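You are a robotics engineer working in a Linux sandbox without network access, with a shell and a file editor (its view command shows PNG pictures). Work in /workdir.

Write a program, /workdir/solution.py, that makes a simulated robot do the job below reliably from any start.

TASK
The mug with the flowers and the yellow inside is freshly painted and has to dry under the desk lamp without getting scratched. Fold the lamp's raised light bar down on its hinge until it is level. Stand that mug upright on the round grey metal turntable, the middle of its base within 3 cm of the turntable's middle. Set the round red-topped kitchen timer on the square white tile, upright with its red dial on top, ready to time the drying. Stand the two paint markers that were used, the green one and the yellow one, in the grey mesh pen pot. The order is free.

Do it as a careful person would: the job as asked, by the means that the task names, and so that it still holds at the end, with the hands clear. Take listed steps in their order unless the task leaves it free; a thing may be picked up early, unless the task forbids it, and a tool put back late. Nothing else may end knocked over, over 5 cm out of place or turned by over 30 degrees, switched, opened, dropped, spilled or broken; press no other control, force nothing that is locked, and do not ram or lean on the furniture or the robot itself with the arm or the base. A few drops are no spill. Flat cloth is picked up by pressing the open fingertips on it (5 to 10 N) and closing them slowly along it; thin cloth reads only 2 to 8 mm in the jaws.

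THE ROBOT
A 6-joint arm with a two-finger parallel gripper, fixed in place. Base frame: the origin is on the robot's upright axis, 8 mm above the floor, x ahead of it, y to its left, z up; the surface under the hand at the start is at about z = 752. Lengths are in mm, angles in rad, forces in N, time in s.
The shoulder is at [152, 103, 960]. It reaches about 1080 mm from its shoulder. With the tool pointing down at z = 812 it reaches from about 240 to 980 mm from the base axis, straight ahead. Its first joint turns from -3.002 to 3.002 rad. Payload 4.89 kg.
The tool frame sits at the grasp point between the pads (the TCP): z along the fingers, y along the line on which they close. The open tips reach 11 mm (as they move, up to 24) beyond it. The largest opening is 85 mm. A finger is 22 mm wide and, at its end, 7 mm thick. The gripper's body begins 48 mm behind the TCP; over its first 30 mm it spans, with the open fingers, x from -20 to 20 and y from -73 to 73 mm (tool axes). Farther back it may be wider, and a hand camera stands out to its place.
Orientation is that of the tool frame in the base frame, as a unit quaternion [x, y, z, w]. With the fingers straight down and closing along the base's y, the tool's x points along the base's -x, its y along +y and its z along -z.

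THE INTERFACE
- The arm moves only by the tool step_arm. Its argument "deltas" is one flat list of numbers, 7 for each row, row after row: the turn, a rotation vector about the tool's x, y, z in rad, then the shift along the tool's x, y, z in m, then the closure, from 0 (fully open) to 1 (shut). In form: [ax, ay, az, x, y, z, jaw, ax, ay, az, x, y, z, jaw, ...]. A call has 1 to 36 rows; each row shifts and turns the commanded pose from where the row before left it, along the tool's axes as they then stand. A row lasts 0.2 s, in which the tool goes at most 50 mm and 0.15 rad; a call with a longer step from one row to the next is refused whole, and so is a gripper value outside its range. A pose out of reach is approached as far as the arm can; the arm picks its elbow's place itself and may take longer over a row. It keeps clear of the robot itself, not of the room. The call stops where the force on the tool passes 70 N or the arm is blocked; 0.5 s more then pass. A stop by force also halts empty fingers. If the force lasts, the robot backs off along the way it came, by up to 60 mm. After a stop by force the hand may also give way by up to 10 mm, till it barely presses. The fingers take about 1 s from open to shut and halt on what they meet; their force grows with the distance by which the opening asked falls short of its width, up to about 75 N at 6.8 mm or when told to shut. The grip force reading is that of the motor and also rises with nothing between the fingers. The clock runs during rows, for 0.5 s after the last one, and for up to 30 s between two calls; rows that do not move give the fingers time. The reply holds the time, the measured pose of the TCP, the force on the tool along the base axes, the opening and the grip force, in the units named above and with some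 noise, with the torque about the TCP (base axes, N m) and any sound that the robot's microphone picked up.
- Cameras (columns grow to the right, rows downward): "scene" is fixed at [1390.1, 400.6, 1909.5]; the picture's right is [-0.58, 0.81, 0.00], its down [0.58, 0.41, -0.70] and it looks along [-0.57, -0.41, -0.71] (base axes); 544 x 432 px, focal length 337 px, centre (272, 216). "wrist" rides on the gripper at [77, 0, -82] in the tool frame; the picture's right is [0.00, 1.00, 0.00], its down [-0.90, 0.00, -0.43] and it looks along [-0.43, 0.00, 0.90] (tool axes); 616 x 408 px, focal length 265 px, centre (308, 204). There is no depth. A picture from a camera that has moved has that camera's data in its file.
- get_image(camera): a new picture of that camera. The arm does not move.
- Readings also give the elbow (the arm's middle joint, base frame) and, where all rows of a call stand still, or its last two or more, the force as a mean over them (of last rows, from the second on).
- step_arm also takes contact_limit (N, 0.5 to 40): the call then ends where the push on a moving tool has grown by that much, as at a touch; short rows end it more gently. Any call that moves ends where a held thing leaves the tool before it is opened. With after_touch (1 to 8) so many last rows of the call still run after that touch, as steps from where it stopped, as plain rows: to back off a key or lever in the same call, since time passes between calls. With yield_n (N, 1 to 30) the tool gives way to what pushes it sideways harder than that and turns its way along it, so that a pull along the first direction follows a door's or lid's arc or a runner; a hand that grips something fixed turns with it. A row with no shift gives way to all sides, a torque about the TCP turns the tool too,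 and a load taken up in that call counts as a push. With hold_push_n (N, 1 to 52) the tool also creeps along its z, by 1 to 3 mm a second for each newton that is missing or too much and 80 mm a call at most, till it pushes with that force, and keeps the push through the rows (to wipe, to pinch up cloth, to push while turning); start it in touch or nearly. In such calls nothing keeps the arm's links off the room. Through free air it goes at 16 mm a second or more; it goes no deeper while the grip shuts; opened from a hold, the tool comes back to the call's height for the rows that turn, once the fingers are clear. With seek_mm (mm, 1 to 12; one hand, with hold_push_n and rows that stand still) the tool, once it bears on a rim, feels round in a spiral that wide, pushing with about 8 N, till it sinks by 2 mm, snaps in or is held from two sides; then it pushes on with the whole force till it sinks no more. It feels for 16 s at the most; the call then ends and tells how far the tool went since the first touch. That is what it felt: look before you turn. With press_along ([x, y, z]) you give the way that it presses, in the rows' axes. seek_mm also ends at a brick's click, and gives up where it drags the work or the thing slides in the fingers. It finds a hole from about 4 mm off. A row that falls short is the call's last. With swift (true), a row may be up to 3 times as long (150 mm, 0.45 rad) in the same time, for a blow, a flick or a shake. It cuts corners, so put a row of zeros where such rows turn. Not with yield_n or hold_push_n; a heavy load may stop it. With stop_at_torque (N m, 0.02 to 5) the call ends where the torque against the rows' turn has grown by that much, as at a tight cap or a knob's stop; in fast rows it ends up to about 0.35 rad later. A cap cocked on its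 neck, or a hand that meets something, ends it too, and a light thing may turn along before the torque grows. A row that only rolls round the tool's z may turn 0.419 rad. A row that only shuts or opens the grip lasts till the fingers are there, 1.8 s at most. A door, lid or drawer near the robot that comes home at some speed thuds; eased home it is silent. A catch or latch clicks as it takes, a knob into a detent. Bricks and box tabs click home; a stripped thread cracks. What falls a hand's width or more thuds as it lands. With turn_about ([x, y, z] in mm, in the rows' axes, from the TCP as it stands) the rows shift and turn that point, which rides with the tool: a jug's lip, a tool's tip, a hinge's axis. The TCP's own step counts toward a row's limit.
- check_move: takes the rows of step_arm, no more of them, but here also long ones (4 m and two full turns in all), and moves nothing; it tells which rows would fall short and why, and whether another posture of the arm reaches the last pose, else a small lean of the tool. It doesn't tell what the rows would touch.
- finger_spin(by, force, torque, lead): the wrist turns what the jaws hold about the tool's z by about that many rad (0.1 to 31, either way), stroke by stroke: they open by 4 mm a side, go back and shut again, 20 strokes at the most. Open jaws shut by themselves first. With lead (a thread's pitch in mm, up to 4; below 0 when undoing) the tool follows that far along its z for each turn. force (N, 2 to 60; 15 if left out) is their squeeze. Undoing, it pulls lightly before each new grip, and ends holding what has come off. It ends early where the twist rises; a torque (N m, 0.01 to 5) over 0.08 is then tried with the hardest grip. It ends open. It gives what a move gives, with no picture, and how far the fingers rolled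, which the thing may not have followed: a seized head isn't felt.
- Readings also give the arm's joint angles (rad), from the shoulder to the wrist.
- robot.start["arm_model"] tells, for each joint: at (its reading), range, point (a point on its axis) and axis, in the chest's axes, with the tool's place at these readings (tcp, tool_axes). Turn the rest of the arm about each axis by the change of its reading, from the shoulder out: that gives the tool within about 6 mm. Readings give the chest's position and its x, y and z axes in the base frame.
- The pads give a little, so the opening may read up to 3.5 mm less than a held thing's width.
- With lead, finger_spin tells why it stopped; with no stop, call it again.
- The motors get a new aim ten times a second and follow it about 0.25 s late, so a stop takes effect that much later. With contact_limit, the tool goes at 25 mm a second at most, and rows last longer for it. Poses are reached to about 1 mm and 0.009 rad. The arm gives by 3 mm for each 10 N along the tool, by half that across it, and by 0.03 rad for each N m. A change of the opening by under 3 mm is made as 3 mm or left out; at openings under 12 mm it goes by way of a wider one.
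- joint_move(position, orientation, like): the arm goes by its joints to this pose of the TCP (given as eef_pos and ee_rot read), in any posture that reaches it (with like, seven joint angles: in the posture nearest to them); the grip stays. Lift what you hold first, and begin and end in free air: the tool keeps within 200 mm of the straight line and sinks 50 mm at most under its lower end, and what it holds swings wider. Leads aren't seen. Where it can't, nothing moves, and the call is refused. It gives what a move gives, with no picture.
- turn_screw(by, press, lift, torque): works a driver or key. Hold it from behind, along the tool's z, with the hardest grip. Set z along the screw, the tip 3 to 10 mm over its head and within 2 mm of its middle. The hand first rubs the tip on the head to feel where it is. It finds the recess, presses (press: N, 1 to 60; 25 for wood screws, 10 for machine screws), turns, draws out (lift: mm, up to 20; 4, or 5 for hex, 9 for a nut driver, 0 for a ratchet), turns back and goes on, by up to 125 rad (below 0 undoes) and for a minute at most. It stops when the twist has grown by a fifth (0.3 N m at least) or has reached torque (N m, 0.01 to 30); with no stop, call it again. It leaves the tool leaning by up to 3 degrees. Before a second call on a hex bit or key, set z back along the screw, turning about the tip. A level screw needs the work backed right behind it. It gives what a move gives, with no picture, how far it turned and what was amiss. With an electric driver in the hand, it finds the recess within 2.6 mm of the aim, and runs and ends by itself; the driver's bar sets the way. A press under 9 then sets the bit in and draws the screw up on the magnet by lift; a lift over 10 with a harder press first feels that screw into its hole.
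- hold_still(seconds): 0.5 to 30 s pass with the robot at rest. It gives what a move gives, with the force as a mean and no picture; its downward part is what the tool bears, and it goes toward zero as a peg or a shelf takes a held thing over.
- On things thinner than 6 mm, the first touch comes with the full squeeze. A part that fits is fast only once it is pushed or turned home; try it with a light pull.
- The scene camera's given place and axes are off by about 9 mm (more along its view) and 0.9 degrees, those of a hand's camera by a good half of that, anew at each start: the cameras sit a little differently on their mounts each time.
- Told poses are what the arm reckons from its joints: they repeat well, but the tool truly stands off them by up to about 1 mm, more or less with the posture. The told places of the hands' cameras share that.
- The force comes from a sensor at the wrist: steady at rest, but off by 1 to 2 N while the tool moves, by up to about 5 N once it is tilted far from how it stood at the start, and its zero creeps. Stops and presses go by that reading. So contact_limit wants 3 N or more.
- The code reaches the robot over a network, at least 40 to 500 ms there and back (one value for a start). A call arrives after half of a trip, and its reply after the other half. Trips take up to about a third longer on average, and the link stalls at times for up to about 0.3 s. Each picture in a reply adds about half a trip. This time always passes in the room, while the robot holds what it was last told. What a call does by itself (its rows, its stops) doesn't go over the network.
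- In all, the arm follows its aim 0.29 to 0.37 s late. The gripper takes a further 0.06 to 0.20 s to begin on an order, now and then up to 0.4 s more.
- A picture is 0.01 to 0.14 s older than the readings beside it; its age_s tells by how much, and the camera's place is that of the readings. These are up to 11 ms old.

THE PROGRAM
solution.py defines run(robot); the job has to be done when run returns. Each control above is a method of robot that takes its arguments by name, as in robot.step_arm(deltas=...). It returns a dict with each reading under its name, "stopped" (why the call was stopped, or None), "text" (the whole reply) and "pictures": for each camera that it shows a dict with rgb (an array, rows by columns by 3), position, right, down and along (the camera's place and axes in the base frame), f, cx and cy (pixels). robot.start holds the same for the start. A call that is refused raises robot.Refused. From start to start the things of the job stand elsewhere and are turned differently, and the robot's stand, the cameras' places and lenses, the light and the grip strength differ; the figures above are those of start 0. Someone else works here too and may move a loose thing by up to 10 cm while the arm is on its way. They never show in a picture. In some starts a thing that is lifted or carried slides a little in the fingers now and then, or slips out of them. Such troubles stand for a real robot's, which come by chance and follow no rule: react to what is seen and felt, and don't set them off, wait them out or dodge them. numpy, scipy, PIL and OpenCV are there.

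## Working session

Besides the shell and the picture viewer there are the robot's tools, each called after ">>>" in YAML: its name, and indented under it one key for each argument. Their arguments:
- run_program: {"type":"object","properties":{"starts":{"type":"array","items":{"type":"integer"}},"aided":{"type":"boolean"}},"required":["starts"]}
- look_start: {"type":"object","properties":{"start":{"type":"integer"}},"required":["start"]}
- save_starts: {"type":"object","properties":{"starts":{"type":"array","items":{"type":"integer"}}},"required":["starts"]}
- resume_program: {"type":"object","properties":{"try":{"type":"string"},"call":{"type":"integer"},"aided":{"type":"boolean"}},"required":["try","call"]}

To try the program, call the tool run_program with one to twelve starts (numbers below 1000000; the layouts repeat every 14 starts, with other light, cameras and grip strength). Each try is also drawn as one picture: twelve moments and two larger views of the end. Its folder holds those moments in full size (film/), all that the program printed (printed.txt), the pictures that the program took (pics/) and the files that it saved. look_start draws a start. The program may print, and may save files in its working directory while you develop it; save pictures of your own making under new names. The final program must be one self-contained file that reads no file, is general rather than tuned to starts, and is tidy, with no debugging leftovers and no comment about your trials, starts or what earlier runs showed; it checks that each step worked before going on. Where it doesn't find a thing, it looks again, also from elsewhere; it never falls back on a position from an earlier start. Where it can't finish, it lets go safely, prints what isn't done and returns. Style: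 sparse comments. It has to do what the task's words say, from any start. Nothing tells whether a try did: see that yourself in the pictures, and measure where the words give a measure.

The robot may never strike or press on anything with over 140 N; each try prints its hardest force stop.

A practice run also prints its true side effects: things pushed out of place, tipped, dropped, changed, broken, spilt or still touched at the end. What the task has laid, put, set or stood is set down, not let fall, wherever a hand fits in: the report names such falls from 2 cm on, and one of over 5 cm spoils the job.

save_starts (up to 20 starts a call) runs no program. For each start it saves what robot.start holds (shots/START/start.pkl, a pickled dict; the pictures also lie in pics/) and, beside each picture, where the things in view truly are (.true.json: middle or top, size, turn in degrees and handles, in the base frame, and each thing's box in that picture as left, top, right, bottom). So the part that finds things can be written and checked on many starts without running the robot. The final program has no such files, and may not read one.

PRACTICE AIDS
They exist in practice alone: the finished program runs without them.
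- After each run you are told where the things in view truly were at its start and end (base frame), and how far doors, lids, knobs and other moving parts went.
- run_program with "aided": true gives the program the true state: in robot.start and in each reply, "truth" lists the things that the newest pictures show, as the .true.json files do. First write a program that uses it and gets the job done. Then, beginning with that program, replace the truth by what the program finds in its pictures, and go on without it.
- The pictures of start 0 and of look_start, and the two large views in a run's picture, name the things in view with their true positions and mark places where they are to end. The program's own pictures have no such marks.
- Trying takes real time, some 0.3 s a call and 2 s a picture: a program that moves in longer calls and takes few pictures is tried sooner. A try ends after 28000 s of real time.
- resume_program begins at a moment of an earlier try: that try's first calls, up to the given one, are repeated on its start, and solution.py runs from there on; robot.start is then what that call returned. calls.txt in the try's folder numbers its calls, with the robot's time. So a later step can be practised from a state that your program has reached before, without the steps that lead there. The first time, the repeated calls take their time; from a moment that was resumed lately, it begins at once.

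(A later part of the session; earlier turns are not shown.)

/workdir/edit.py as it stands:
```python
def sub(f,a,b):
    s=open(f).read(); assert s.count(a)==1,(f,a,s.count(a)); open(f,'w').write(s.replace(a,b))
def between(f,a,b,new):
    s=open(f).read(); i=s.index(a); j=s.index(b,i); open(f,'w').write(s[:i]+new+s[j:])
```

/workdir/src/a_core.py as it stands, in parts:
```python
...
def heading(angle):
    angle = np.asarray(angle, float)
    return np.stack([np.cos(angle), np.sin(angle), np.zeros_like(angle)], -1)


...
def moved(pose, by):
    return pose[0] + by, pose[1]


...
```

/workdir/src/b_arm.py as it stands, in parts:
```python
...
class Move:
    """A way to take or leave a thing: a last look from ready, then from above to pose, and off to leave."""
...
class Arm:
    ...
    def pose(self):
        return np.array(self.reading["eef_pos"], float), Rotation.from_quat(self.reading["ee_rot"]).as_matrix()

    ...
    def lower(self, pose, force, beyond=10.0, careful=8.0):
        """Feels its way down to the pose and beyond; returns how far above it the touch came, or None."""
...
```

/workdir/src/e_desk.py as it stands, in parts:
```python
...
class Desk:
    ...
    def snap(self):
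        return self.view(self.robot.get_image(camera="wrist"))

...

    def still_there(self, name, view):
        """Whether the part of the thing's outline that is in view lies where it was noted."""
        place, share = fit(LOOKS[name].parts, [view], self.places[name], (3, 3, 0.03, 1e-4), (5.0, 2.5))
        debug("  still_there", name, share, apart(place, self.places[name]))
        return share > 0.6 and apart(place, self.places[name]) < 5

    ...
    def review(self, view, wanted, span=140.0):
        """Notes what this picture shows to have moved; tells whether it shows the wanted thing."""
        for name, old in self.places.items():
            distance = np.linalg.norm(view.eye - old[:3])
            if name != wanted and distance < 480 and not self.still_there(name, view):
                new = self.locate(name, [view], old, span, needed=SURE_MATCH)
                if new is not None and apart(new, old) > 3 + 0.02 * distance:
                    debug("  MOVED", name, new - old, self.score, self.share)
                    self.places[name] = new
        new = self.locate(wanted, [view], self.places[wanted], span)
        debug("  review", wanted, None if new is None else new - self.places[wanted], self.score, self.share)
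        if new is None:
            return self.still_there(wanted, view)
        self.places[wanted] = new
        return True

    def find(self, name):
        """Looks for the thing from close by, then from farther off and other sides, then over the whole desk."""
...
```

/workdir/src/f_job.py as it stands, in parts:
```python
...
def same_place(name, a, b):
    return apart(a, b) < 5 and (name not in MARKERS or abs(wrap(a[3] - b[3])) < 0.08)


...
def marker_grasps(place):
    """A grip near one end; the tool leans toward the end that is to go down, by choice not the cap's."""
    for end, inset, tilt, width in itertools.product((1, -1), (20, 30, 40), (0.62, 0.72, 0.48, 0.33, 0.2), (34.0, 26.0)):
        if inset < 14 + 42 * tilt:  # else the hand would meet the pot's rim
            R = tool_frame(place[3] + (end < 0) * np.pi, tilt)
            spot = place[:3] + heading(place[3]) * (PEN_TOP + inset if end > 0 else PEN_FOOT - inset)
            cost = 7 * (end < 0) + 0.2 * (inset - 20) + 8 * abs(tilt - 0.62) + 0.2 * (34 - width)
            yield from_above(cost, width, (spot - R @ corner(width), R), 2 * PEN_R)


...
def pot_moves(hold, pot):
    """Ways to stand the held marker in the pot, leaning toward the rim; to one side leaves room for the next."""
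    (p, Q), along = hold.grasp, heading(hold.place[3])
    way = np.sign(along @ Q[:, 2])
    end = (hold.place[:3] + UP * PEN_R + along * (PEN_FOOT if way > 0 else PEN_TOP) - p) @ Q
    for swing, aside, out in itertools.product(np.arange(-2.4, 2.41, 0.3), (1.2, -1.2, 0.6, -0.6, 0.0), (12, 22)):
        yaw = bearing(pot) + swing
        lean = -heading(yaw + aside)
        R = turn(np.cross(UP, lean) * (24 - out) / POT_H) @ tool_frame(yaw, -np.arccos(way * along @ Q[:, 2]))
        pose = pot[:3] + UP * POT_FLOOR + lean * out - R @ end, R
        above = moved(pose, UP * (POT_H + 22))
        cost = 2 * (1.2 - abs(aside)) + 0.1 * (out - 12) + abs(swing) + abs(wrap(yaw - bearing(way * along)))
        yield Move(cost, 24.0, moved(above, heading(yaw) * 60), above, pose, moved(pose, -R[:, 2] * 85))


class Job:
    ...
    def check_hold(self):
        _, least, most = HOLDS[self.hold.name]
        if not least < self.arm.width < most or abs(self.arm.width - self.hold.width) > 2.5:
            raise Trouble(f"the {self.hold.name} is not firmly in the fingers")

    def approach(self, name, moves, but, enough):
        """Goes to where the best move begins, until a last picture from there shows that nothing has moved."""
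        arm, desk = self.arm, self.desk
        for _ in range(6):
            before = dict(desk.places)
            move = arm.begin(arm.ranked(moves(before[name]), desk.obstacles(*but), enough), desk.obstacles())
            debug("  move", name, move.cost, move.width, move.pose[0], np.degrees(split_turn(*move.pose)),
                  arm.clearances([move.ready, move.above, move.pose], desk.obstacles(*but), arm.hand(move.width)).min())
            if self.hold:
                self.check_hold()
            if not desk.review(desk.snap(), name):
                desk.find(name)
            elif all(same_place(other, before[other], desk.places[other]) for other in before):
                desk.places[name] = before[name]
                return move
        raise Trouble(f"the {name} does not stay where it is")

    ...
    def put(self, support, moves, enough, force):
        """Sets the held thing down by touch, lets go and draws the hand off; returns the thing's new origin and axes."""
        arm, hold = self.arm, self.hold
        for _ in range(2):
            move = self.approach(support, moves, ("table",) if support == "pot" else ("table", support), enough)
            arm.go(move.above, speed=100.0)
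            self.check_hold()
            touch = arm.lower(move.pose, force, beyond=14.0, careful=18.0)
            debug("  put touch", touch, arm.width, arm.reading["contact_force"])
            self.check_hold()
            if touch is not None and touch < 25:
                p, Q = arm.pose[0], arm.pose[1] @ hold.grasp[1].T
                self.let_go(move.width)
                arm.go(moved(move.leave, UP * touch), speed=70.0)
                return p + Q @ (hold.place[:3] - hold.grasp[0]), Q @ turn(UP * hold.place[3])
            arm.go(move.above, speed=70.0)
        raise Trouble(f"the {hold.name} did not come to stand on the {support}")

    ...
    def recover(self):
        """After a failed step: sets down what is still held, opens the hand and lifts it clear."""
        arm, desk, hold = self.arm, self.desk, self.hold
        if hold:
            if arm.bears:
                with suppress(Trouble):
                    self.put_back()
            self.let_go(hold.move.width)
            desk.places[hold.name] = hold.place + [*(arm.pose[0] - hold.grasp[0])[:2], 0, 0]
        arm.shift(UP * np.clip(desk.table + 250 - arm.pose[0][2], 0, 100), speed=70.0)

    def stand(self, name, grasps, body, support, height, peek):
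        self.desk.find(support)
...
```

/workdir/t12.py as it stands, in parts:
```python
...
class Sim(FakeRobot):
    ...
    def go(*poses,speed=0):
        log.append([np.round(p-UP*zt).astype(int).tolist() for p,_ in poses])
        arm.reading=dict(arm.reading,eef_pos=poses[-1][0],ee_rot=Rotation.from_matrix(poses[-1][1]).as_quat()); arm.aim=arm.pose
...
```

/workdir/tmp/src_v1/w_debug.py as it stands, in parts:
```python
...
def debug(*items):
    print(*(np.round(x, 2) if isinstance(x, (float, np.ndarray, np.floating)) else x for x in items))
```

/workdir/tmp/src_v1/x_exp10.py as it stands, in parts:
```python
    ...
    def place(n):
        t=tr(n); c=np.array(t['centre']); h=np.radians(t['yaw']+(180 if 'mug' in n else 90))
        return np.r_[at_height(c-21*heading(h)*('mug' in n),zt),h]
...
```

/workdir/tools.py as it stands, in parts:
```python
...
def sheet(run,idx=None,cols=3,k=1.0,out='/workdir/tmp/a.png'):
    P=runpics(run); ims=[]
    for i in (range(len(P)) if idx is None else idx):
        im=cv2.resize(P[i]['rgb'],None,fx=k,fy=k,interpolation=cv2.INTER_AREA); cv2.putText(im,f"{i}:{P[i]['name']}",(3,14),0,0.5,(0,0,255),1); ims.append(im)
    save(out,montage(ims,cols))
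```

>>> run_program:
  starts: [0,2,5]

```text
start 0: the program ran to its end; ended at 396 s after 209 calls; force stops 0; side effects: none; picture: runs/020_start0/film.png
truly, at the start (base frame, mm): light bar of the lamp middle [792.0, -369.0, 1280.0], turned to 60.0 degrees (shut 0.0, open 60.0); daisy mug middle [924.0, 400.0, 800.0], turned -135.0 degrees; middle of the banding wheel top [904.0, 141.0, 814.0], turned -135.0 degrees; kitchen timer middle [660.0, -301.0, 769.0], turned -103.0 degrees; test tile middle [743.0, 37.0, 755.0], turned 32.0 degrees; new green paint marker middle [542.0, 82.0, 758.0], turned -135.0 degrees; pen pot middle [464.0, -149.0, 801.0], turned 88.0 degrees; yellow paint marker middle [627.0, 166.0, 758.0], turned -135.0 degrees
truly, at the end (base frame, mm): light bar of the lamp middle [852.0, -311.0, 1137.0], turned to -0.0 degrees (shut 0.0, open 60.0); daisy mug middle [918.0, 163.0, 862.0], turned -118.0 degrees; middle of the banding wheel top [904.0, 141.0, 814.0], turned -135.0 degrees; kitchen timer middle [744.0, 38.0, 775.0], turned -76.0 degrees; test tile middle [743.0, 37.0, 755.0], turned 32.0 degrees; new green paint marker middle [453.0, -166.0, 818.0], turned -108.0 degrees; pen pot middle [464.0, -149.0, 801.0], turned 88.0 degrees; yellow paint marker middle [472.0, -127.0, 818.0], turned -125.0 degrees
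truly, parts that move: light bar of the lamp turns from 0 (shut) to 60 (open) degrees: 60 at the start, -0 to 60 on the way, -0 at the end; dial turns from 0 (shut) to 355 (open) degrees: 0 at the start, 0 to 0.3 on the way, 0.3 at the end; wheel head turns from 0 (shut) to 360 (open) degrees: -0 at the start, -0 to 0.7 on the way, 0.6 at the end; lamp switch turns from -10 (shut) to 10 (open) degrees: 10 at the start, 10 to 10 on the way, 10 at the end
_there timer 0.98 1.32
  still_there mug 0.0 0.0
  review yellow marker [-0.05 -0.08 -0.   -0.  ] 1.11 1.0
  move yellow marker 0.0 34.0 [585.32 209.65 776.3 ] [-45.49   0.   -35.52] 31.18
  still_there turntable 0.73 10.84
  still_there pot 0.88 2.01
  still_there tile 0.0 0.0
  still_there sponge 1.0 2.02
  still_there timer 0.71 11.89
  still_there mug 0.0 0.0
  review yellow marker [ 0.79 -1.3  -0.    0.  ] 1.05 0.95
  touch 0.8
  gripped yellow marker 12.7 75.0 235.9
  move pot 1.49 24.0 [ 489.63 -136.11  878.44] [-35.35  -1.27  53.98] 6.53
  still_there tile 0.94 0.58
  still_there lamp 0.0 0.0
  still_there sponge 0.0 0.0
  still_there timer 1.0 0.99
  review pot None 0.3 0.95
  still_there pot 0.92 1.27
  put touch 0.66 12.7 [-0.3, 1.4, 2.4]
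  still_there sponge 0.0 0.0
  review pot [-0.24 -0.26  0.    0.  ] 1.03 0.85
green marker in pot 0.75 [-12. -12.   4.] [-0.04  0.    1.  ]
yellow marker in pot 0.78 [ 8. 28.  4.] [-0.08 -0.04  1.  ]
  review lamp [-0.38  0.51  0.04 -0.  ] 0.92 0.92
lamp [ 733.68 -427.36  751.04] [44.58 59.9 ]
  bar 0.86 [ -0.48   0.56 -12.9 ]
  clamp 10.8 [-7.1, 1.0, 1.0]
  arc 10.8 [-7.2, 1.9, 4.0]
  end None [-7.3, 2.1, 4.1]
  review lamp [-0.75  0.73  0.   -0.  ] 0.87 0.94
lamp [ 733.46 -427.22  751.08] [44.28  0.  ]
  still_there turntable 1.0 1.21
  still_there pot 0.0 0.0
  still_there tile 1.0 0.44
  still_there sponge 0.93 2.09
  still_there mug 0.0 0.0
  review timer [ 0.32 -0.02  0.   -0.  ] 1.07 1.0
  still_there turntable 1.0 1.21
  still_there pot 0.0 0.0
  still_there sponge 0.93 2.09
  still_there timer 1.0 0.0
  still_there mug 0.0 0.0
  review tile None 0.51 1.0
  still_there tile 1.0 0.44
stands_on timer 1.28
  still_there turntable 0.98 0.35
  still_there tile 1.0 1.51
  still_there timer 1.0 1.88
  review mug [-0.    0.09  0.    0.  ] 0.97 0.85
  still_there tile 1.0 1.51
  still_there timer 1.0 1.88
  still_there mug 0.96 0.13
  review turntable None 0.39 0.85
  still_there turntable 0.98 0.35
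stands_on mug 4.69
  still_there sponge 1.0 1.19
  review pot [-0.14 -0.15 -0.   -0.  ] 1.07 0.83
green marker in pot 0.76 [-12. -12.   4.] [-0.04 -0.08  1.  ]
yellow marker in pot 0.77 [ 8. 28.  4.] [-0.08 -0.04  1.  ]
  still_there sponge 1.0 1.32
  review pot [ 0.1  -0.17 -0.    0.  ] 1.08 0.85
green marker in pot 0.76 [-12. -12.   4.] [-0.04 -0.08  1.  ]
yellow marker in pot 0.77 [ 8. 28.  4.] [-0.08 -0.04  1.  ]
  review lamp [-0.84  0.81 -0.03  0.  ] 0.93 0.92
lamp [ 733.31 -427.03  751.04] [44.33  0.02]
Done.

start 2: the program ran to its end; ended at 406 s after 215 calls; force stops 0; side effects: none; picture: runs/020_start2/film.png
truly, at the start (base frame, mm): light bar of the lamp middle [788.0, -408.0, 1292.0], turned to 60.0 degrees (shut 0.0, open 60.0); daisy mug middle [980.0, 393.0, 812.0], turned -139.0 degrees; middle of the banding wheel top [930.0, 94.0, 826.0], turned -139.0 degrees; kitchen timer middle [560.0, -308.0, 781.0], turned 59.0 degrees; test tile middle [759.0, -81.0, 767.0], turned -108.0 degrees; new green paint marker middle [565.0, 57.0, 770.0], turned -139.0 degrees; pen pot middle [477.0, 34.0, 813.0], turned -137.0 degrees; yellow paint marker middle [655.0, 136.0, 770.0], turned -139.0 degrees
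truly, at the end (base frame, mm): light bar of the lamp middle [851.0, -353.0, 1149.0], turned to 0.0 degrees (shut 0.0, open 60.0); daisy mug middle [952.0, 103.0, 874.0], turned -161.0 degrees; kitchen timer middle [759.0, -79.0, 787.0], turned 82.0 degrees; test tile middle [759.0, -81.0, 767.0], turned -108.0 degrees; new green paint marker middle [497.0, 39.0, 842.0], turned -145.0 degrees; pen pot middle [477.0, 34.0, 813.0], turned -137.0 degrees; yellow paint marker middle [454.0, 40.0, 830.0], turned -171.0 degrees
truly, parts that move: light bar of the lamp turns from 0 (shut) to 60 (open) degrees: 60 at the start, 0 to 60 on the way, 0 at the end; dial turns from 0 (shut) to 355 (open) degrees: 0 at the start, 0 to 0.3 on the way, 0.3 at the end; wheel head turns from 0 (shut) to 360 (open) degrees: -0 at the start, -0.8 to -0 on the way, -0.5 at the end; lamp switch turns from -10 (shut) to 10 (open) degrees: 10 at the start, 10 to 10 on the way, 10 at the end
8 82.8 234.4
  move pot 3.07 24.0 [455.55  20.56 889.64] [-81.05   1.27  54.14] 6.78
  still_there tile 0.0 0.0
  still_there sponge 0.0 0.0
  still_there timer 0.0 0.0
  review pot None 0.27 0.97
  still_there pot 0.0 0.0
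  still_there tile 0.0 0.0
  still_there sponge 1.0 1.29
  still_there timer 0.0 0.0
  review pot [-0.05 -0.14  0.    0.  ] 1.15 0.9
  move pot 3.07 24.0 [455.5   20.43 889.64] [-81.07   1.27  54.14] 6.78
  still_there tile 0.0 0.0
  still_there sponge 0.0 0.0
  still_there timer 0.0 0.0
  review pot None 0.26 0.9
  still_there pot 0.83 2.05
  put touch -0.04 12.8 [1.0, 1.6, 2.2]
  still_there tile 0.0 0.0
  still_there sponge 1.0 1.13
  still_there timer 0.0 0.0
  review pot [-0.09 -0.21  0.   -0.  ] 1.1 0.88
green marker in pot 0.95 [20.  8.  4.] [ 0.   -0.04  1.  ]
yellow marker in pot 0.7 [-16. -28.   4.] [-0.08  0.39  0.92]
  review lamp [-0.43  1.08  0.48  0.  ] 0.95 0.94
lamp [ 726.52 -463.72  761.91] [41.2  59.84]
  bar 0.86 [  0.09  -0.27 -13.46]
  clamp 10.8 [-1.2, -3.2, 3.3]
  arc 11.2 [0.8, -3.2, 5.8]
  end None [0.6, -2.9, 7.6]
  review lamp [0.07 2.05 0.51 0.  ] 0.76 0.94
lamp [ 727.16 -463.11  762.36] [41.46  0.16]
  still_there turntable 0.79 2.13
  still_there pot 0.0 0.0
  still_there tile 1.0 0.11
  still_there sponge 0.82 1.9
  still_there mug 0.0 0.0
  review timer [ 0.   -0.29  0.    0.  ] 1.02 1.0
  still_there turntable 0.79 2.13
  still_there pot 0.0 0.0
  still_there sponge 0.82 1.9
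  still_there timer 1.0 0.0
  still_there mug 0.0 0.0
  review tile None 0.55 1.0
  still_there tile 1.0 0.11
stands_on timer 0.83
  still_there turntable 0.92 0.39
  still_there tile 0.0 0.0
  still_there timer 0.0 0.0
  review mug [-0.01 -0.28 -0.    0.  ] 0.96 1.0
  still_there tile 0.0 0.0
  still_there timer 0.0 0.0
  still_there mug 1.0 0.07
  review turntable None 0.39 1.0
  still_there turntable 0.92 0.39
stands_on mug 3.05
  still_there tile 0.0 0.0
  still_there sponge 0.94 0.77
  still_there timer 0.0 0.0
  review pot [ 2.   -0.94  0.   -0.  ] 1.12 0.67
green marker in pot 0.95 [16.  8.  4.] [ 0.04 -0.04  1.  ]
yellow marker in pot 0.68 [-24.  12.   4.] [ 0.   -0.08  1.  ]
  still_there tile 0.0 0.0
  still_there sponge 1.0 0.86
  still_there timer 0.0 0.0
  review pot [-0.26 -0.46 -0.    0.  ] 1.14 0.67
green marker in pot 0.95 [16. 12.  4.] [ 0.04 -0.08  1.  ]
yellow marker in pot 0.69 [-20. -12.   4.] [-0.04  0.29  0.96]
  review lamp [-0.67  1.38  0.06 -0.  ] 0.95 0.9
lamp [ 727.07 -463.08  762.39] [41.63  0.25]
Done.

start 5: the program ran to its end; ended at 1407 s after 801 calls; force stops 0; side effects: none; picture: runs/020_start5/film.png
truly, at the start (base frame, mm): light bar of the lamp middle [756.0, -291.0, 1281.0], turned to 60.0 degrees (shut 0.0, open 60.0); daisy mug middle [874.0, 504.0, 801.0], turned -133.0 degrees; middle of the banding wheel top [844.0, 224.0, 815.0], turned -133.0 degrees; kitchen timer middle [582.0, -281.0, 770.0], turned -47.0 degrees; test tile middle [698.0, 144.0, 756.0], turned 153.0 degrees; new green paint marker middle [484.0, 148.0, 759.0], turned -133.0 degrees; pen pot middle [341.0, 101.0, 802.0], turned -147.0 degrees; yellow paint marker middle [566.0, 236.0, 759.0], turned -133.0 degrees
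truly, at the end (base frame, mm): light bar of the lamp middle [812.0, -229.0, 1139.0], turned to 0.2 degrees (shut 0.0, open 60.0); daisy mug middle [855.0, 248.0, 863.0], turned -112.0 degrees; kitchen timer middle [699.0, 144.0, 776.0], turned -44.0 degrees; test tile middle [698.0, 144.0, 756.0], turned 153.0 degrees; new green paint marker middle [342.0, 123.0, 819.0], turned -109.0 degrees; pen pot middle [341.0, 101.0, 802.0], turned -147.0 degrees; yellow paint marker middle [565.0, 233.0, 759.0], turned -132.0 degrees
truly, parts that move: light bar of the lamp turns from 0 (shut) to 60 (open) degrees: 60 at the start, 0.2 to 60 on the way, 0.2 at the end; dial turns from 0 (shut) to 355 (open) degrees: 0 at the start, 0 to 0 on the way, 0 at the end; lamp switch turns from -10 (shut) to 10 (open) degrees: 10 at the start, 10 to 10 on the way, 10 at the end; wheel head turns from 0 (shut) to 360 (open) degrees: -0 at the start, -0.2 to -0 on the way, -0.2 at the end
  review pot [ 0.16  1.08 -0.    0.  ] 1.1 0.92
  still_there turntable 0.0 0.0
  still_there pot 0.0 0.0
  still_there tile 0.74 0.18
  still_there sponge 0.0 0.0
  still_there timer 0.97 1.15
  still_there mug 0.0 0.0
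  review yellow marker [ 0.19  0.36 -0.25  0.  ] 1.06 1.0
  move yellow marker 0.0 34.0 [519.84 273.8  778.05] [-41.82   0.   -35.52] 31.18
  still_there turntable 0.0 0.0
  still_there pot 0.0 0.0
  still_there tile 0.68 3.25
  still_there sponge 0.0 0.0
  still_there timer 0.67 5.2
  still_there mug 0.0 0.0
  review yellow marker [-0.63  0.99 -0.    0.  ] 1.01 1.0
  touch -0.05
  gripped yellow marker 12.8 66.2 1310.2
  move pot 2.02 24.0 [338.89  75.29 879.83] [-34.57   1.27  54.14] 6.95
  still_there sponge 0.0 0.0
  still_there timer 0.0 0.0
  review pot None 0.34 1.0
  still_there pot 0.0 0.0
  still_there sponge 1.0 1.08
  review pot [ 0.23 -0.5   0.    0.  ] 1.06 0.81
  move pot 2.02 24.0 [346.76  75.05 879.83] [-17.47   1.27  54.14] 6.95
  still_there tile 0.0 0.0
  still_there sponge 0.0 0.0
  still_there timer 0.0 0.0
  review pot None 0.32 0.81
  still_there pot 0.0 0.0
  still_there sponge 1.0 1.47
  review pot [-0.43 -0.39  0.   -0.  ] 1.09 0.81
  move pot 2.01 24.0 [353.57  77.16 879.83] [-0.32  1.27 54.14] 6.95
  still_there tile 0.0 0.0
  still_there sponge 0.0 0.0
  still_there timer 0.0 0.0
  review pot None 0.35 0.81
  still_there pot 0.0 0.0
  still_there sponge 1.0 1.35
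  review pot [ 0.68  0.74 -0.    0.  ] 1.1 0.88
  move pot 2.02 24.0 [347.03  75.4  879.83] [-17.43   1.27  54.14] 6.95
  still_there tile 0.0 0.0
  still_there sponge 0.0 0.0
  still_there timer 0.0 0.0
  review pot None 0.32 0.88
  still_there pot 0.0 0.0
  still_there sponge 1.0 1.14
  review pot [-0.13 -0.44  0.   -0.  ] 1.09 0.85
  move pot 2.01 24.0 [339.19  74.71 879.83] [-34.68   1.27  54.14] 6.95
  still_there sponge 0.0 0.0
  still_there timer 0.0 0.0
  review pot None 0.34 0.85
  still_there pot 0.0 0.0
  still_there sponge 1.0 1.49
  review pot [-0.19  0.44 -0.   -0.  ] 1.1 0.92
  move pot 2.02 24.0 [339.03  75.14 879.83] [-34.6    1.27  54.14] 6.95
  still_there tile 0.0 0.0
  still_there sponge 0.0 0.0
  still_there timer 0.0 0.0
  review pot None 0.37 0.92
  still_there pot 0.0 0.0
  still_there sponge 1.0 1.32
  review pot [ 0.25 -0.24 -0.    0.  ] 1.09 0.9
Trouble: the pot does not stay where it is.
  review lamp [-0.37  0.74  0.41 -0.  ] 0.78 0.94
lamp [ 699.12 -350.01  752.42] [47.06 -0.14]
Not done: the yellow marker in the pen pot.
```

```bash
cd /workdir && for s in 0 2 5; do mkdir -p data/r20_$s; cp -r runs/020_start$s/pics runs/020_start$s/printed.txt runs/020_start$s/calls.txt data/r20_$s/; ls runs/020_start$s/pics | grep -c wrist.png; done; grep -v "still_there" runs/020_start2/printed.txt | head -70;  grep -v "still_there [^p]" runs/020_start5/printed.txt | sed -n 12,90p; python3 -c "
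from tools import *
sheet('020_start2',range(11,41),5,0.6)"
```

```text
53
55
211
table 757.38 [762.42 752.35] True
table 762.41 [762.41 752.56 761.33 763.45 763.15] True
survey turntable [929.51  94.62 762.41   0.  ] 1.0
survey pot [477.25  34.56 762.41   0.  ] 1.0
survey tile [759.51 -79.84 762.41  -1.88] 1.01
survey timer [ 561.2  -307.75  762.41   -0.  ] 1.02
survey mug [967.27 380.99 762.41   0.79] 1.01
survey green marker [565.56  56.85 762.42  -0.85] 1.02
survey yellow marker [655.84 135.73 762.42  -0.85] 0.99
survey lamp [ 726.33 -460.94  762.41    0.72] 1.04
survey sponge [ 650.52 -161.82  762.41    0.98] 0.96
  review lamp [-0.8  -1.39  0.   -0.  ] 0.92 0.92
lamp [ 726.33 -463.52  761.94] [41.12 59.88]
  review tile [ 0.35  0.09 -0.   -0.  ] 1.02 1.0
  review timer [ 0.37 -0.12 -0.    0.  ] 1.01 1.0
  move timer 0.0 85.0 [ 561.57 -307.87  792.66] [-28.73   0.     0.  ] 49.48
  review timer [ 0.43 -0.16 -0.   -0.  ] 1.02 0.77
  gripped timer 61.9 79.5 86.7
  move tile 0.4 85.0 [759.95 -79.63 798.7 ] [-5.99  0.44  0.11] 34.0
  review tile [ 0.36 -0.4  -0.   -0.  ] 1.02 0.95
  put touch -0.1 61.9 [0.8, 1.1, 1.6]
  review timer [ 0.27  0.74  0.1  -0.4 ] 1.02 1.0
  review tile None 0.6 1.0
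stands_on timer 1.1
  review turntable [ 0.49  1.   -0.   -0.  ] 0.96 1.0
  review mug [-1.98 -0.95  0.   -0.09] 1.02 0.94
  move mug 5.83 33.0 [975.53 342.72 867.12] [ 21.14  -0.   -24.06] 10.77
  review mug [ 0.81  0.02 -0.    0.  ] 1.06 0.96
  gripped mug 6.5 82.4 130.2
  move turntable 0.27 33.0 [930.08  57.36 929.4 ] [  5.81  -0.25 -23.79] 90.0
  review turntable [ 2.33 -0.62  0.    0.  ] 0.79 1.0
  put touch 0.1 6.5 [-0.4, 0.6, -1.6]
  review mug [ 3.64  1.94 -0.07 -0.08] 0.97 0.98
  review turntable None 0.38 0.98
stands_on mug 3.23
  review pot [-0.27  0.69  0.    0.  ] 1.16 0.73
  review green marker [ 0.04  0.37 -0.    0.  ] 1.08 1.0
  move green marker 7.0 34.0 [596.6   21.88 787.66] [131.26  -0.   -35.52] 22.1
  review green marker [-3.15  0.8   0.   -0.  ] 0.96 1.0
  touch 0.74
  gripped green marker 12.8 82.8 176.0
  move pot 3.22 24.0 [487.95  57.7  889.62] [125.11   1.27  54.14] 7.07
  review pot None 0.23 1.0
  put touch -0.62 12.8 [-0.1, -2.4, 1.7]
  review pot [-0.09  0.79 -0.   -0.  ] 1.14 0.88
green marker in pot 0.96 [20.  4.  4.] [0. 0. 1.]
yellow marker in pot 0.0 [-4. 12.  4.] [-0.17  0.    0.99]
  review pot [ 0.13  0.08 -0.   -0.  ] 1.14 0.94
  review yellow marker [ 0.45  0.39 -0.   -0.  ] 1.04 1.0
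  move yellow marker 0.0 34.0 [616.48 181.69 787.66] [-48.86   0.   -35.52] 29.21
  review yellow marker [ 0.14 -2.37 -0.   -0.  ] 1.04 0.97
  touch 0.14
  gripped yellow marker 12.8 82.8 234.4
  move pot 3.07 24.0 [455.55  20.56 889.64] [-81.05   1.27  54.14] 6.78
  review pot None 0.27 0.97
  review pot [-0.05 -0.14  0.    0.  ] 1.15 0.9
  move pot 3.07 24.0 [455.5   20.43 889.64] [-81.07   1.27  54.14] 6.78
  review pot None 0.26 0.9
  put touch -0.04 12.8 [1.0, 1.6, 2.2]
  review pot [-0.09 -0.21  0.   -0.  ] 1.1 0.88
green marker in pot 0.95 [20.  8.  4.] [ 0.   -0.04  1.  ]
yellow marker in pot 0.7 [-16. -28.   4.] [-0.08  0.39  0.92]
  review lamp [-0.43  1.08  0.48  0.  ] 0.95 0.94
lamp [ 726.52 -463.72  761.91] [41.2  59.84]
  bar 0.86 [  0.09  -0.27 -13.46]
  clamp 10.8 [-1.2, -3.2, 3.3]
  arc 11.2 [0.8, -3.2, 5.8]
  end None [0.6, -2.9, 7.6]
  review lamp [0.07 2.05 0.51 0.  ] 0.76 0.94
lamp [ 727.16 -463.11  762.36] [41.46  0.16]
  review lamp [ 0.33 -0.47  0.   -0.01] 0.94 0.9
lamp [ 698.71 -350.92  752.79] [47.1  59.85]
  still_there pot 0.0 0.0
  review tile [ 0.45 -0.35  0.    0.  ] 1.1 1.0
  review timer [-0.1   0.53 -0.    0.  ] 0.83 1.0
  move timer 0.0 85.0 [ 581.64 -280.5   783.05] [-25.75   0.     0.  ] 31.68
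  still_there pot 0.0 0.0
  review timer [ 0.15 -0.05 -0.   -0.  ] 0.97 0.92
  gripped timer 61.6 63.7 88.8
  move tile 1.25 85.0 [696.92 144.31 789.5 ] [-22.67  -0.11  -0.03] 19.94
  still_there pot 0.0 0.0
  review tile [-0.16 -0.04 -0.   -0.  ] 1.1 1.0
  put touch 0.3 61.6 [0.6, 0.4, 0.6]
  still_there pot 0.0 0.0
  review timer [-0.52 -0.5  -0.3  -0.06] 0.98 1.0
  still_there pot 0.0 0.0
  review tile None 0.55 1.0
stands_on timer 1.2
  review turntable [ 0.33  0.36  0.   -0.  ] 0.93 0.96
  review mug [ 0.56 -0.04  0.    0.  ] 0.98 0.94
  move mug 0.94 33.0 [860.11 527.42 839.51] [  0.11  -0.   -24.06] 5.26
  review mug [-0.4  -0.6  -0.01  0.  ] 0.98 0.96
  gripped mug 0.0 53.3 138.5
Trouble: the mug is not firmly in the fingers.
  review turntable [ 0.2   0.23 -0.    0.  ] 0.94 1.0
  review mug [-34.51 -41.85   0.    -0.09] 0.98 0.98
  move mug 0.88 33.0 [830.21 485.31 839.31] [ -4.89   0.   -17.19] 8.5
  review mug [-0.18 -0.36 -0.01  0.  ] 0.96 0.98
  gripped mug 7.2 65.6 165.4
  move turntable 0.35 33.0 [835.43 262.72 900.9 ] [ 15.03   0.63 -17.01] 72.12
  still_there pot 0.0 0.0
  review turntable [ 0.42 -1.19  0.   -0.  ] 0.77 1.0
  put touch 0.2 7.2 [0.0, -0.2, -2.5]
  review mug [ 3.64  2.76 -0.19  0.09] 0.98 1.0
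  review turntable None 0.35 1.0
stands_on mug 4.65
  review pot [1.83 0.46 0.   0.  ] 1.16 0.85
  still_there pot 0.0 0.0
  review green marker [ 0.65 -0.74 -0.    0.  ] 1.08 1.0
  move green marker 0.0 34.0 [439.74 189.04 778.05] [-42.75  -0.   -35.52] 27.43
  still_there pot 0.24 4.39
  review green marker [-0.21  0.12 -0.   -0.  ] 1.04 0.95
  touch 0.05
  gripped green marker 12.8 65.9 213.1
  move pot 2.23 24.0 [337.28 113.69 880.68] [14.34 -4.47 48.4 ] 7.52
  review pot None 0.29 0.95
  still_there pot 0.0 0.0
  review pot [ 0.07  0.29 -0.    0.  ] 1.15 0.92
  move pot 2.23 24.0 [345.81 114.52 880.68] [-20.    -4.47  48.4 ] 7.52
  review pot None 0.39 0.92
  still_there pot 0.0 0.0
  review pot [-0.31  0.11  0.   -0.  ] 1.14 0.88
  move pot 2.23 24.0 [345.5  114.63 880.68] [-19.97  -4.47  48.4 ] 7.52
  review pot None 0.38 0.88
  still_there pot 0.0 0.0
  review pot [-0.04 -0.18  0.   -0.  ] 1.15 0.88
  move pot 2.23 24.0 [337.   113.9  880.68] [14.39 -4.47 48.4 ] 7.52
  review pot None 0.34 0.88
  still_there pot 0.0 0.0
  review pot [ 0.27 -0.1  -0.    0.  ] 1.15 0.88
  move pot 2.23 24.0 [341.47 114.72 880.68] [-2.83 -4.47 48.4 ] 7.52
  review pot None 0.41 0.88
  still_there pot 0.0 0.0
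  review pot [-0.05 -0.01 -0.    0.  ] 1.15 0.88
  move pot 2.23 24.0 [345.69 114.33 880.68] [-20.02  -4.47  48.4 ] 7.52
  review pot None 0.35 0.88
  still_there pot 0.0 0.0
  review pot [-0.13  0.21 -0.   -0.  ] 1.14 0.88
Trouble: the pot does not stay where it is.
  review pot [-0.1  -0.35  0.    0.  ] 1.16 0.83
  still_there pot 0.0 0.0
  review green marker [-0.73 -0.39 -0.05 -0.  ] 1.09 1.0
  move green marker 0.0 34.0 [439.05 189.1  778.05] [-42.94  -0.   -35.52] 27.54
  still_there pot 0.31 4.3
  review green marker [ 0.1   0.06 -0.   -0.  ] 1.05 0.95
  touch 0.05
  gripped green marker 12.8 65.5 306.6
  move pot 2.03 24.0 [360.67 117.61 880.35] [-18.61  -1.27  54.19] 7.32
  review pot None 0.47 0.95
```

View /workdir/tmp/a.png

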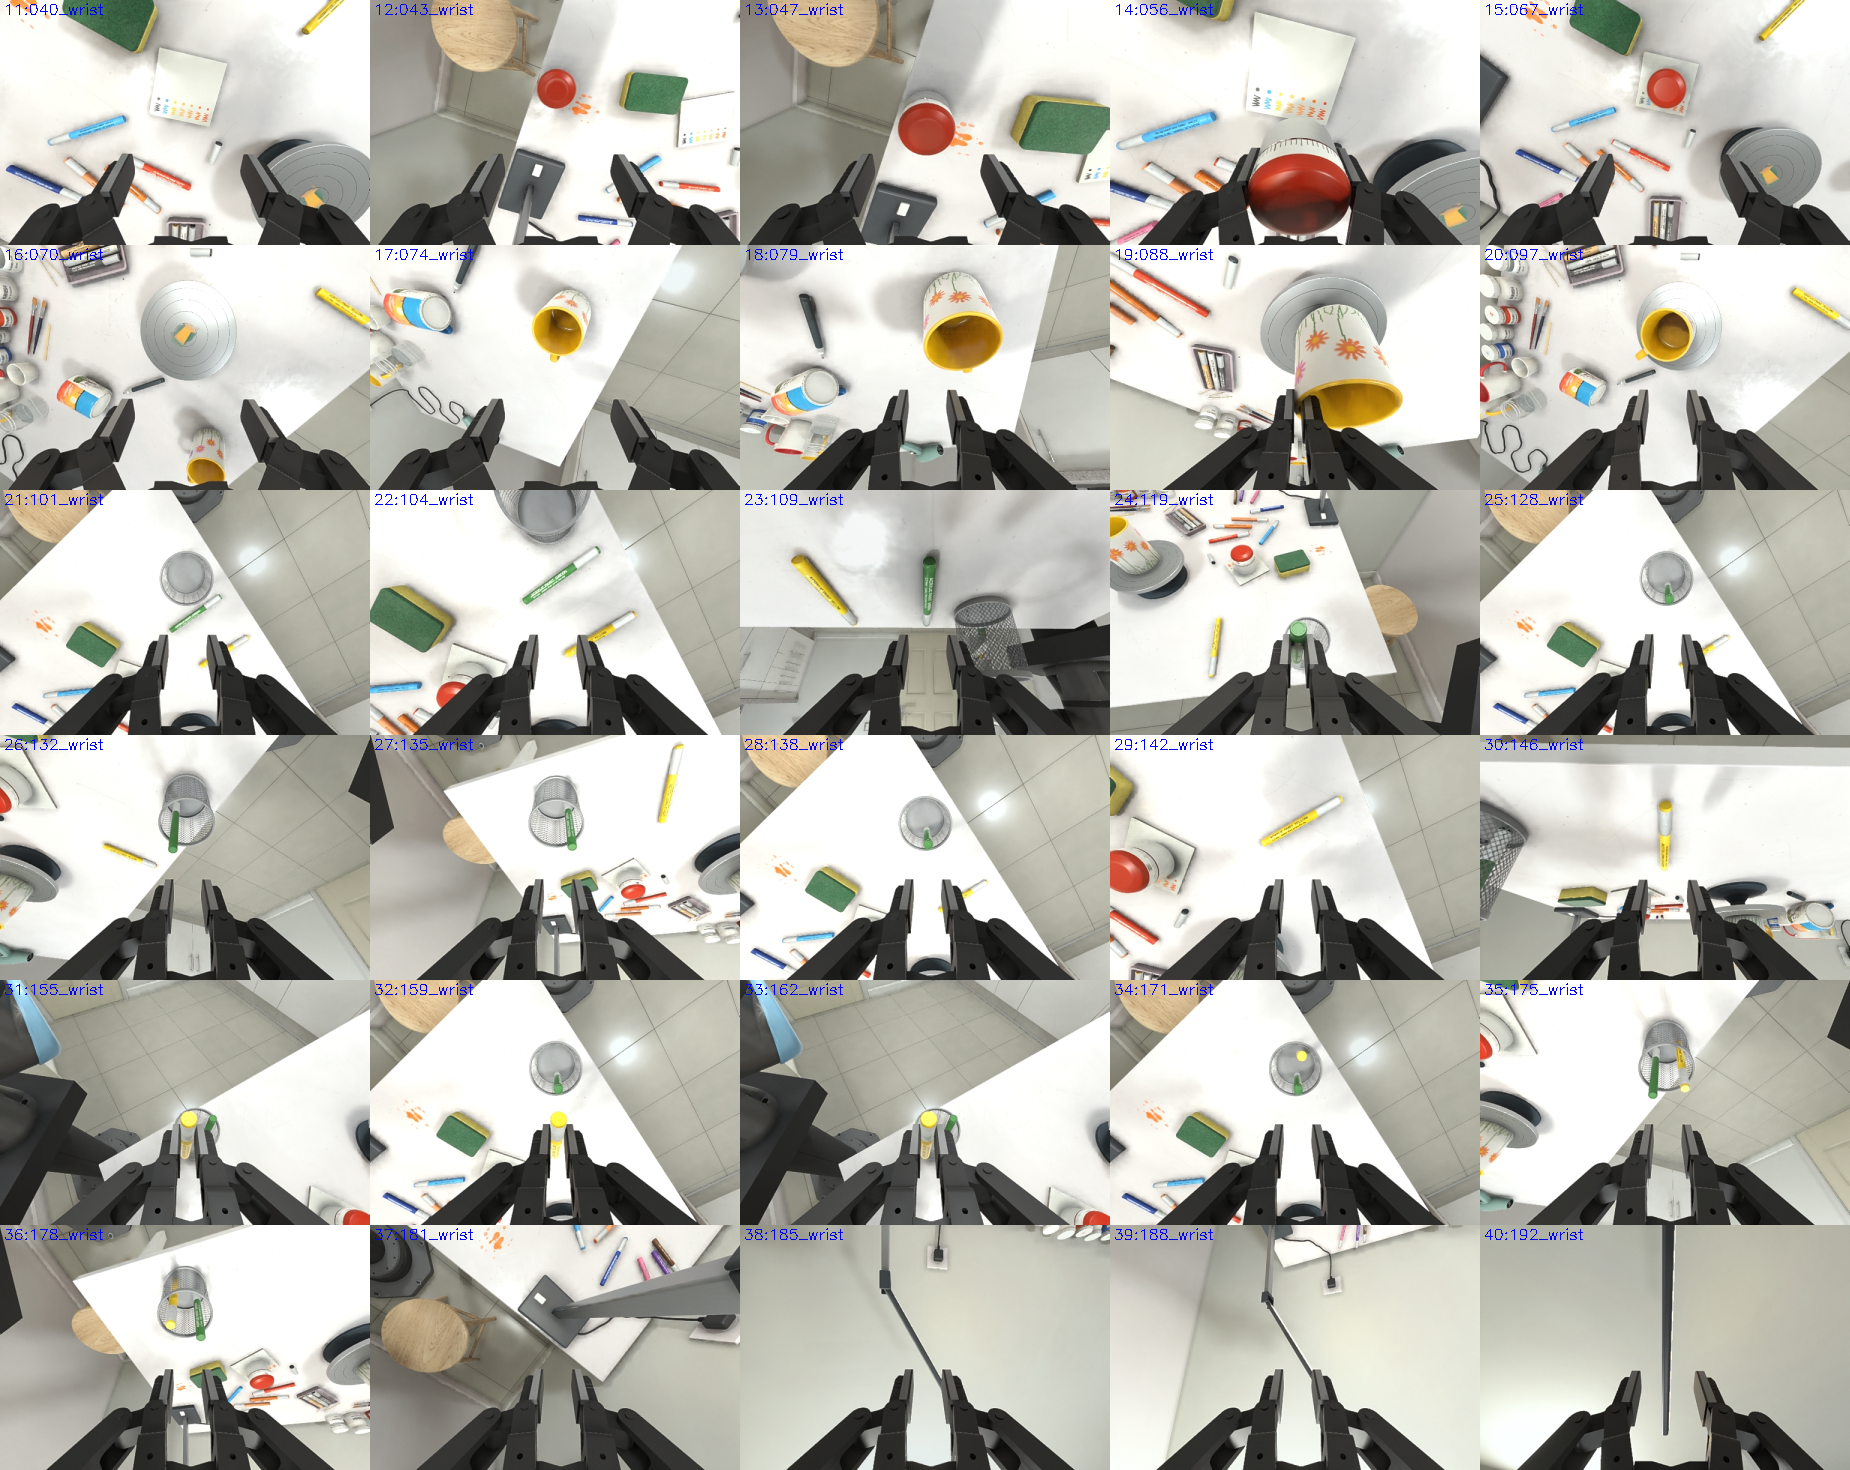

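View /workdir/runs/020_start2/film.png

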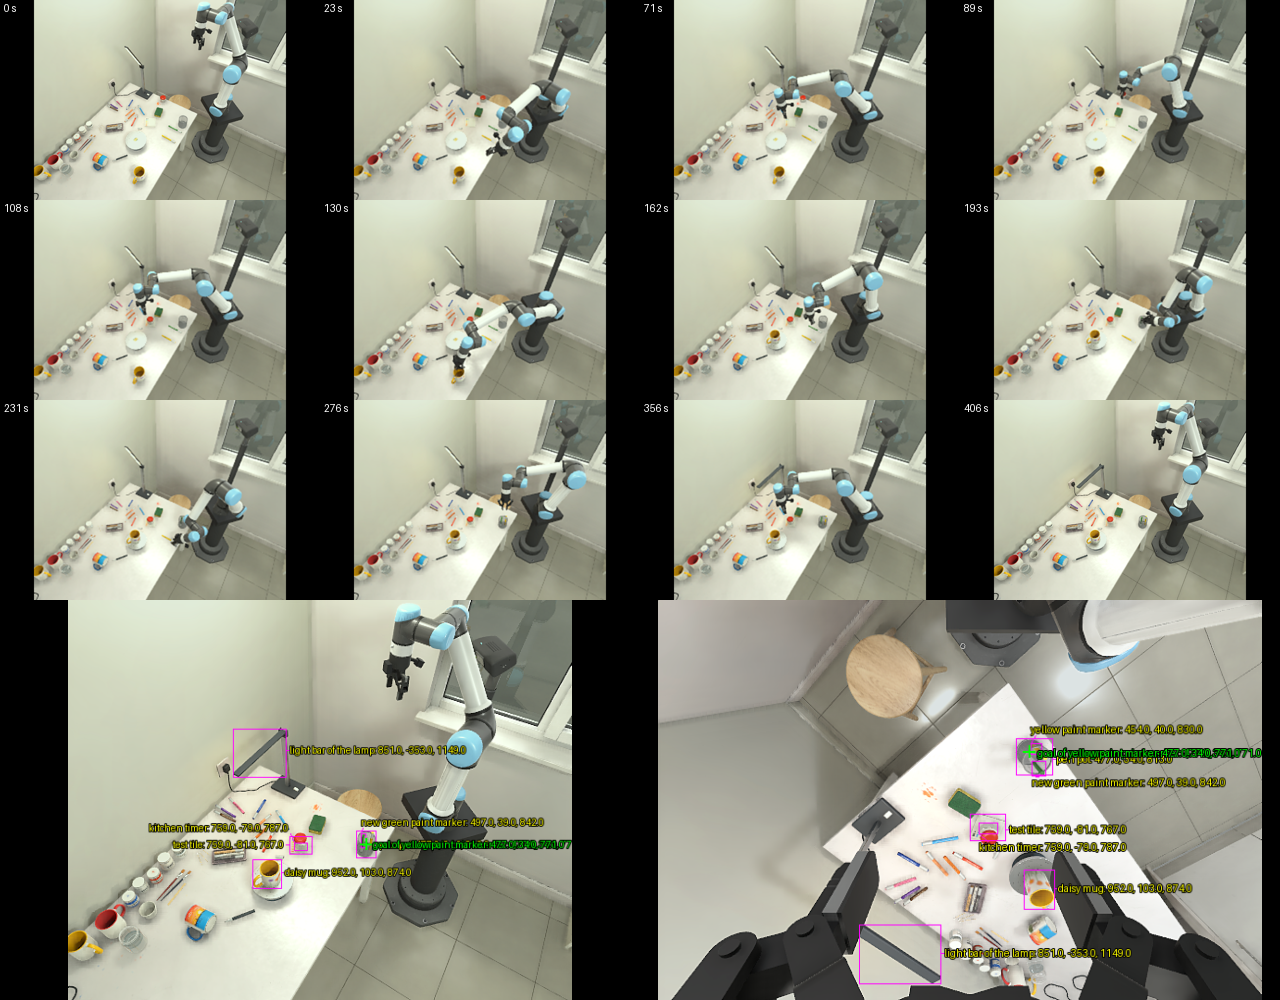

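```bash
cd /workdir && python3 - <<'E'
from edit import *
f='src/f_job.py'
sub(f,'''        yield Move(cost, 24.0, moved(above, heading(yaw) * 60), above, pose, moved(pose, -R[:, 2] * 85))''',
'''        side = heading(yaw + np.pi / 2)
        side *= np.sign(side @ (hold.place[:3] - pot[:3]))
        ready = moved(above, side * (65 - out * side @ lean))
        yield Move(cost, 24.0, ready, above, pose, moved(pose, -R[:, 2] * 85))''')
sub(f,"cost = 7 * (end < 0)","cost = 11 * (end < 0)")
sub(f,'''        arm, desk = self.arm, self.desk
        for _ in range(6):
''','''        arm, desk, hidden = self.arm, self.desk, False
        for _ in range(6):
''')
sub(f,'''            if not desk.review(desk.snap(), name):
                desk.find(name)
''','''            if not desk.review(desk.snap(), name) and not hidden:
                desk.find(name)
                hidden = same_place(name, before[name], desk.places[name])
''')
between(f,'''        arm, hold = self.arm, self.hold
        for _ in range(2):''',"                p, Q = arm.pose[0]",'''        arm, desk, hold = self.arm, self.desk, self.hold
        for last in (False, False, True):
            move = self.approach(support, moves, ("table",) if support == "pot" else ("table", support), enough)
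            arm.go(move.above, speed=100.0)
            self.check_hold()
            touch = arm.lower(move.pose, force, beyond=7.0, careful=14.0)
            debug("  put touch", touch, arm.width, arm.reading["contact_force"])
            self.check_hold()
            if touch is not None and touch < 25 and (last or desk.still_there(support, desk.snap(), True)):
''')
f='src/e_desk.py'
sub(f,"def still_there(self, name, view):","def still_there(self, name, view, LOG=False):")
sub(f,'''        debug("  still_there",''','''        if LOG: debug("  still_there",''')
sub(f,"return self.still_there(wanted, view)","return self.still_there(wanted, view, True)")
E
bash build.sh; OMP_NUM_THREADS=1 timeout 570 python3 t12.py | grep -c FAIL
```

```text
0
```

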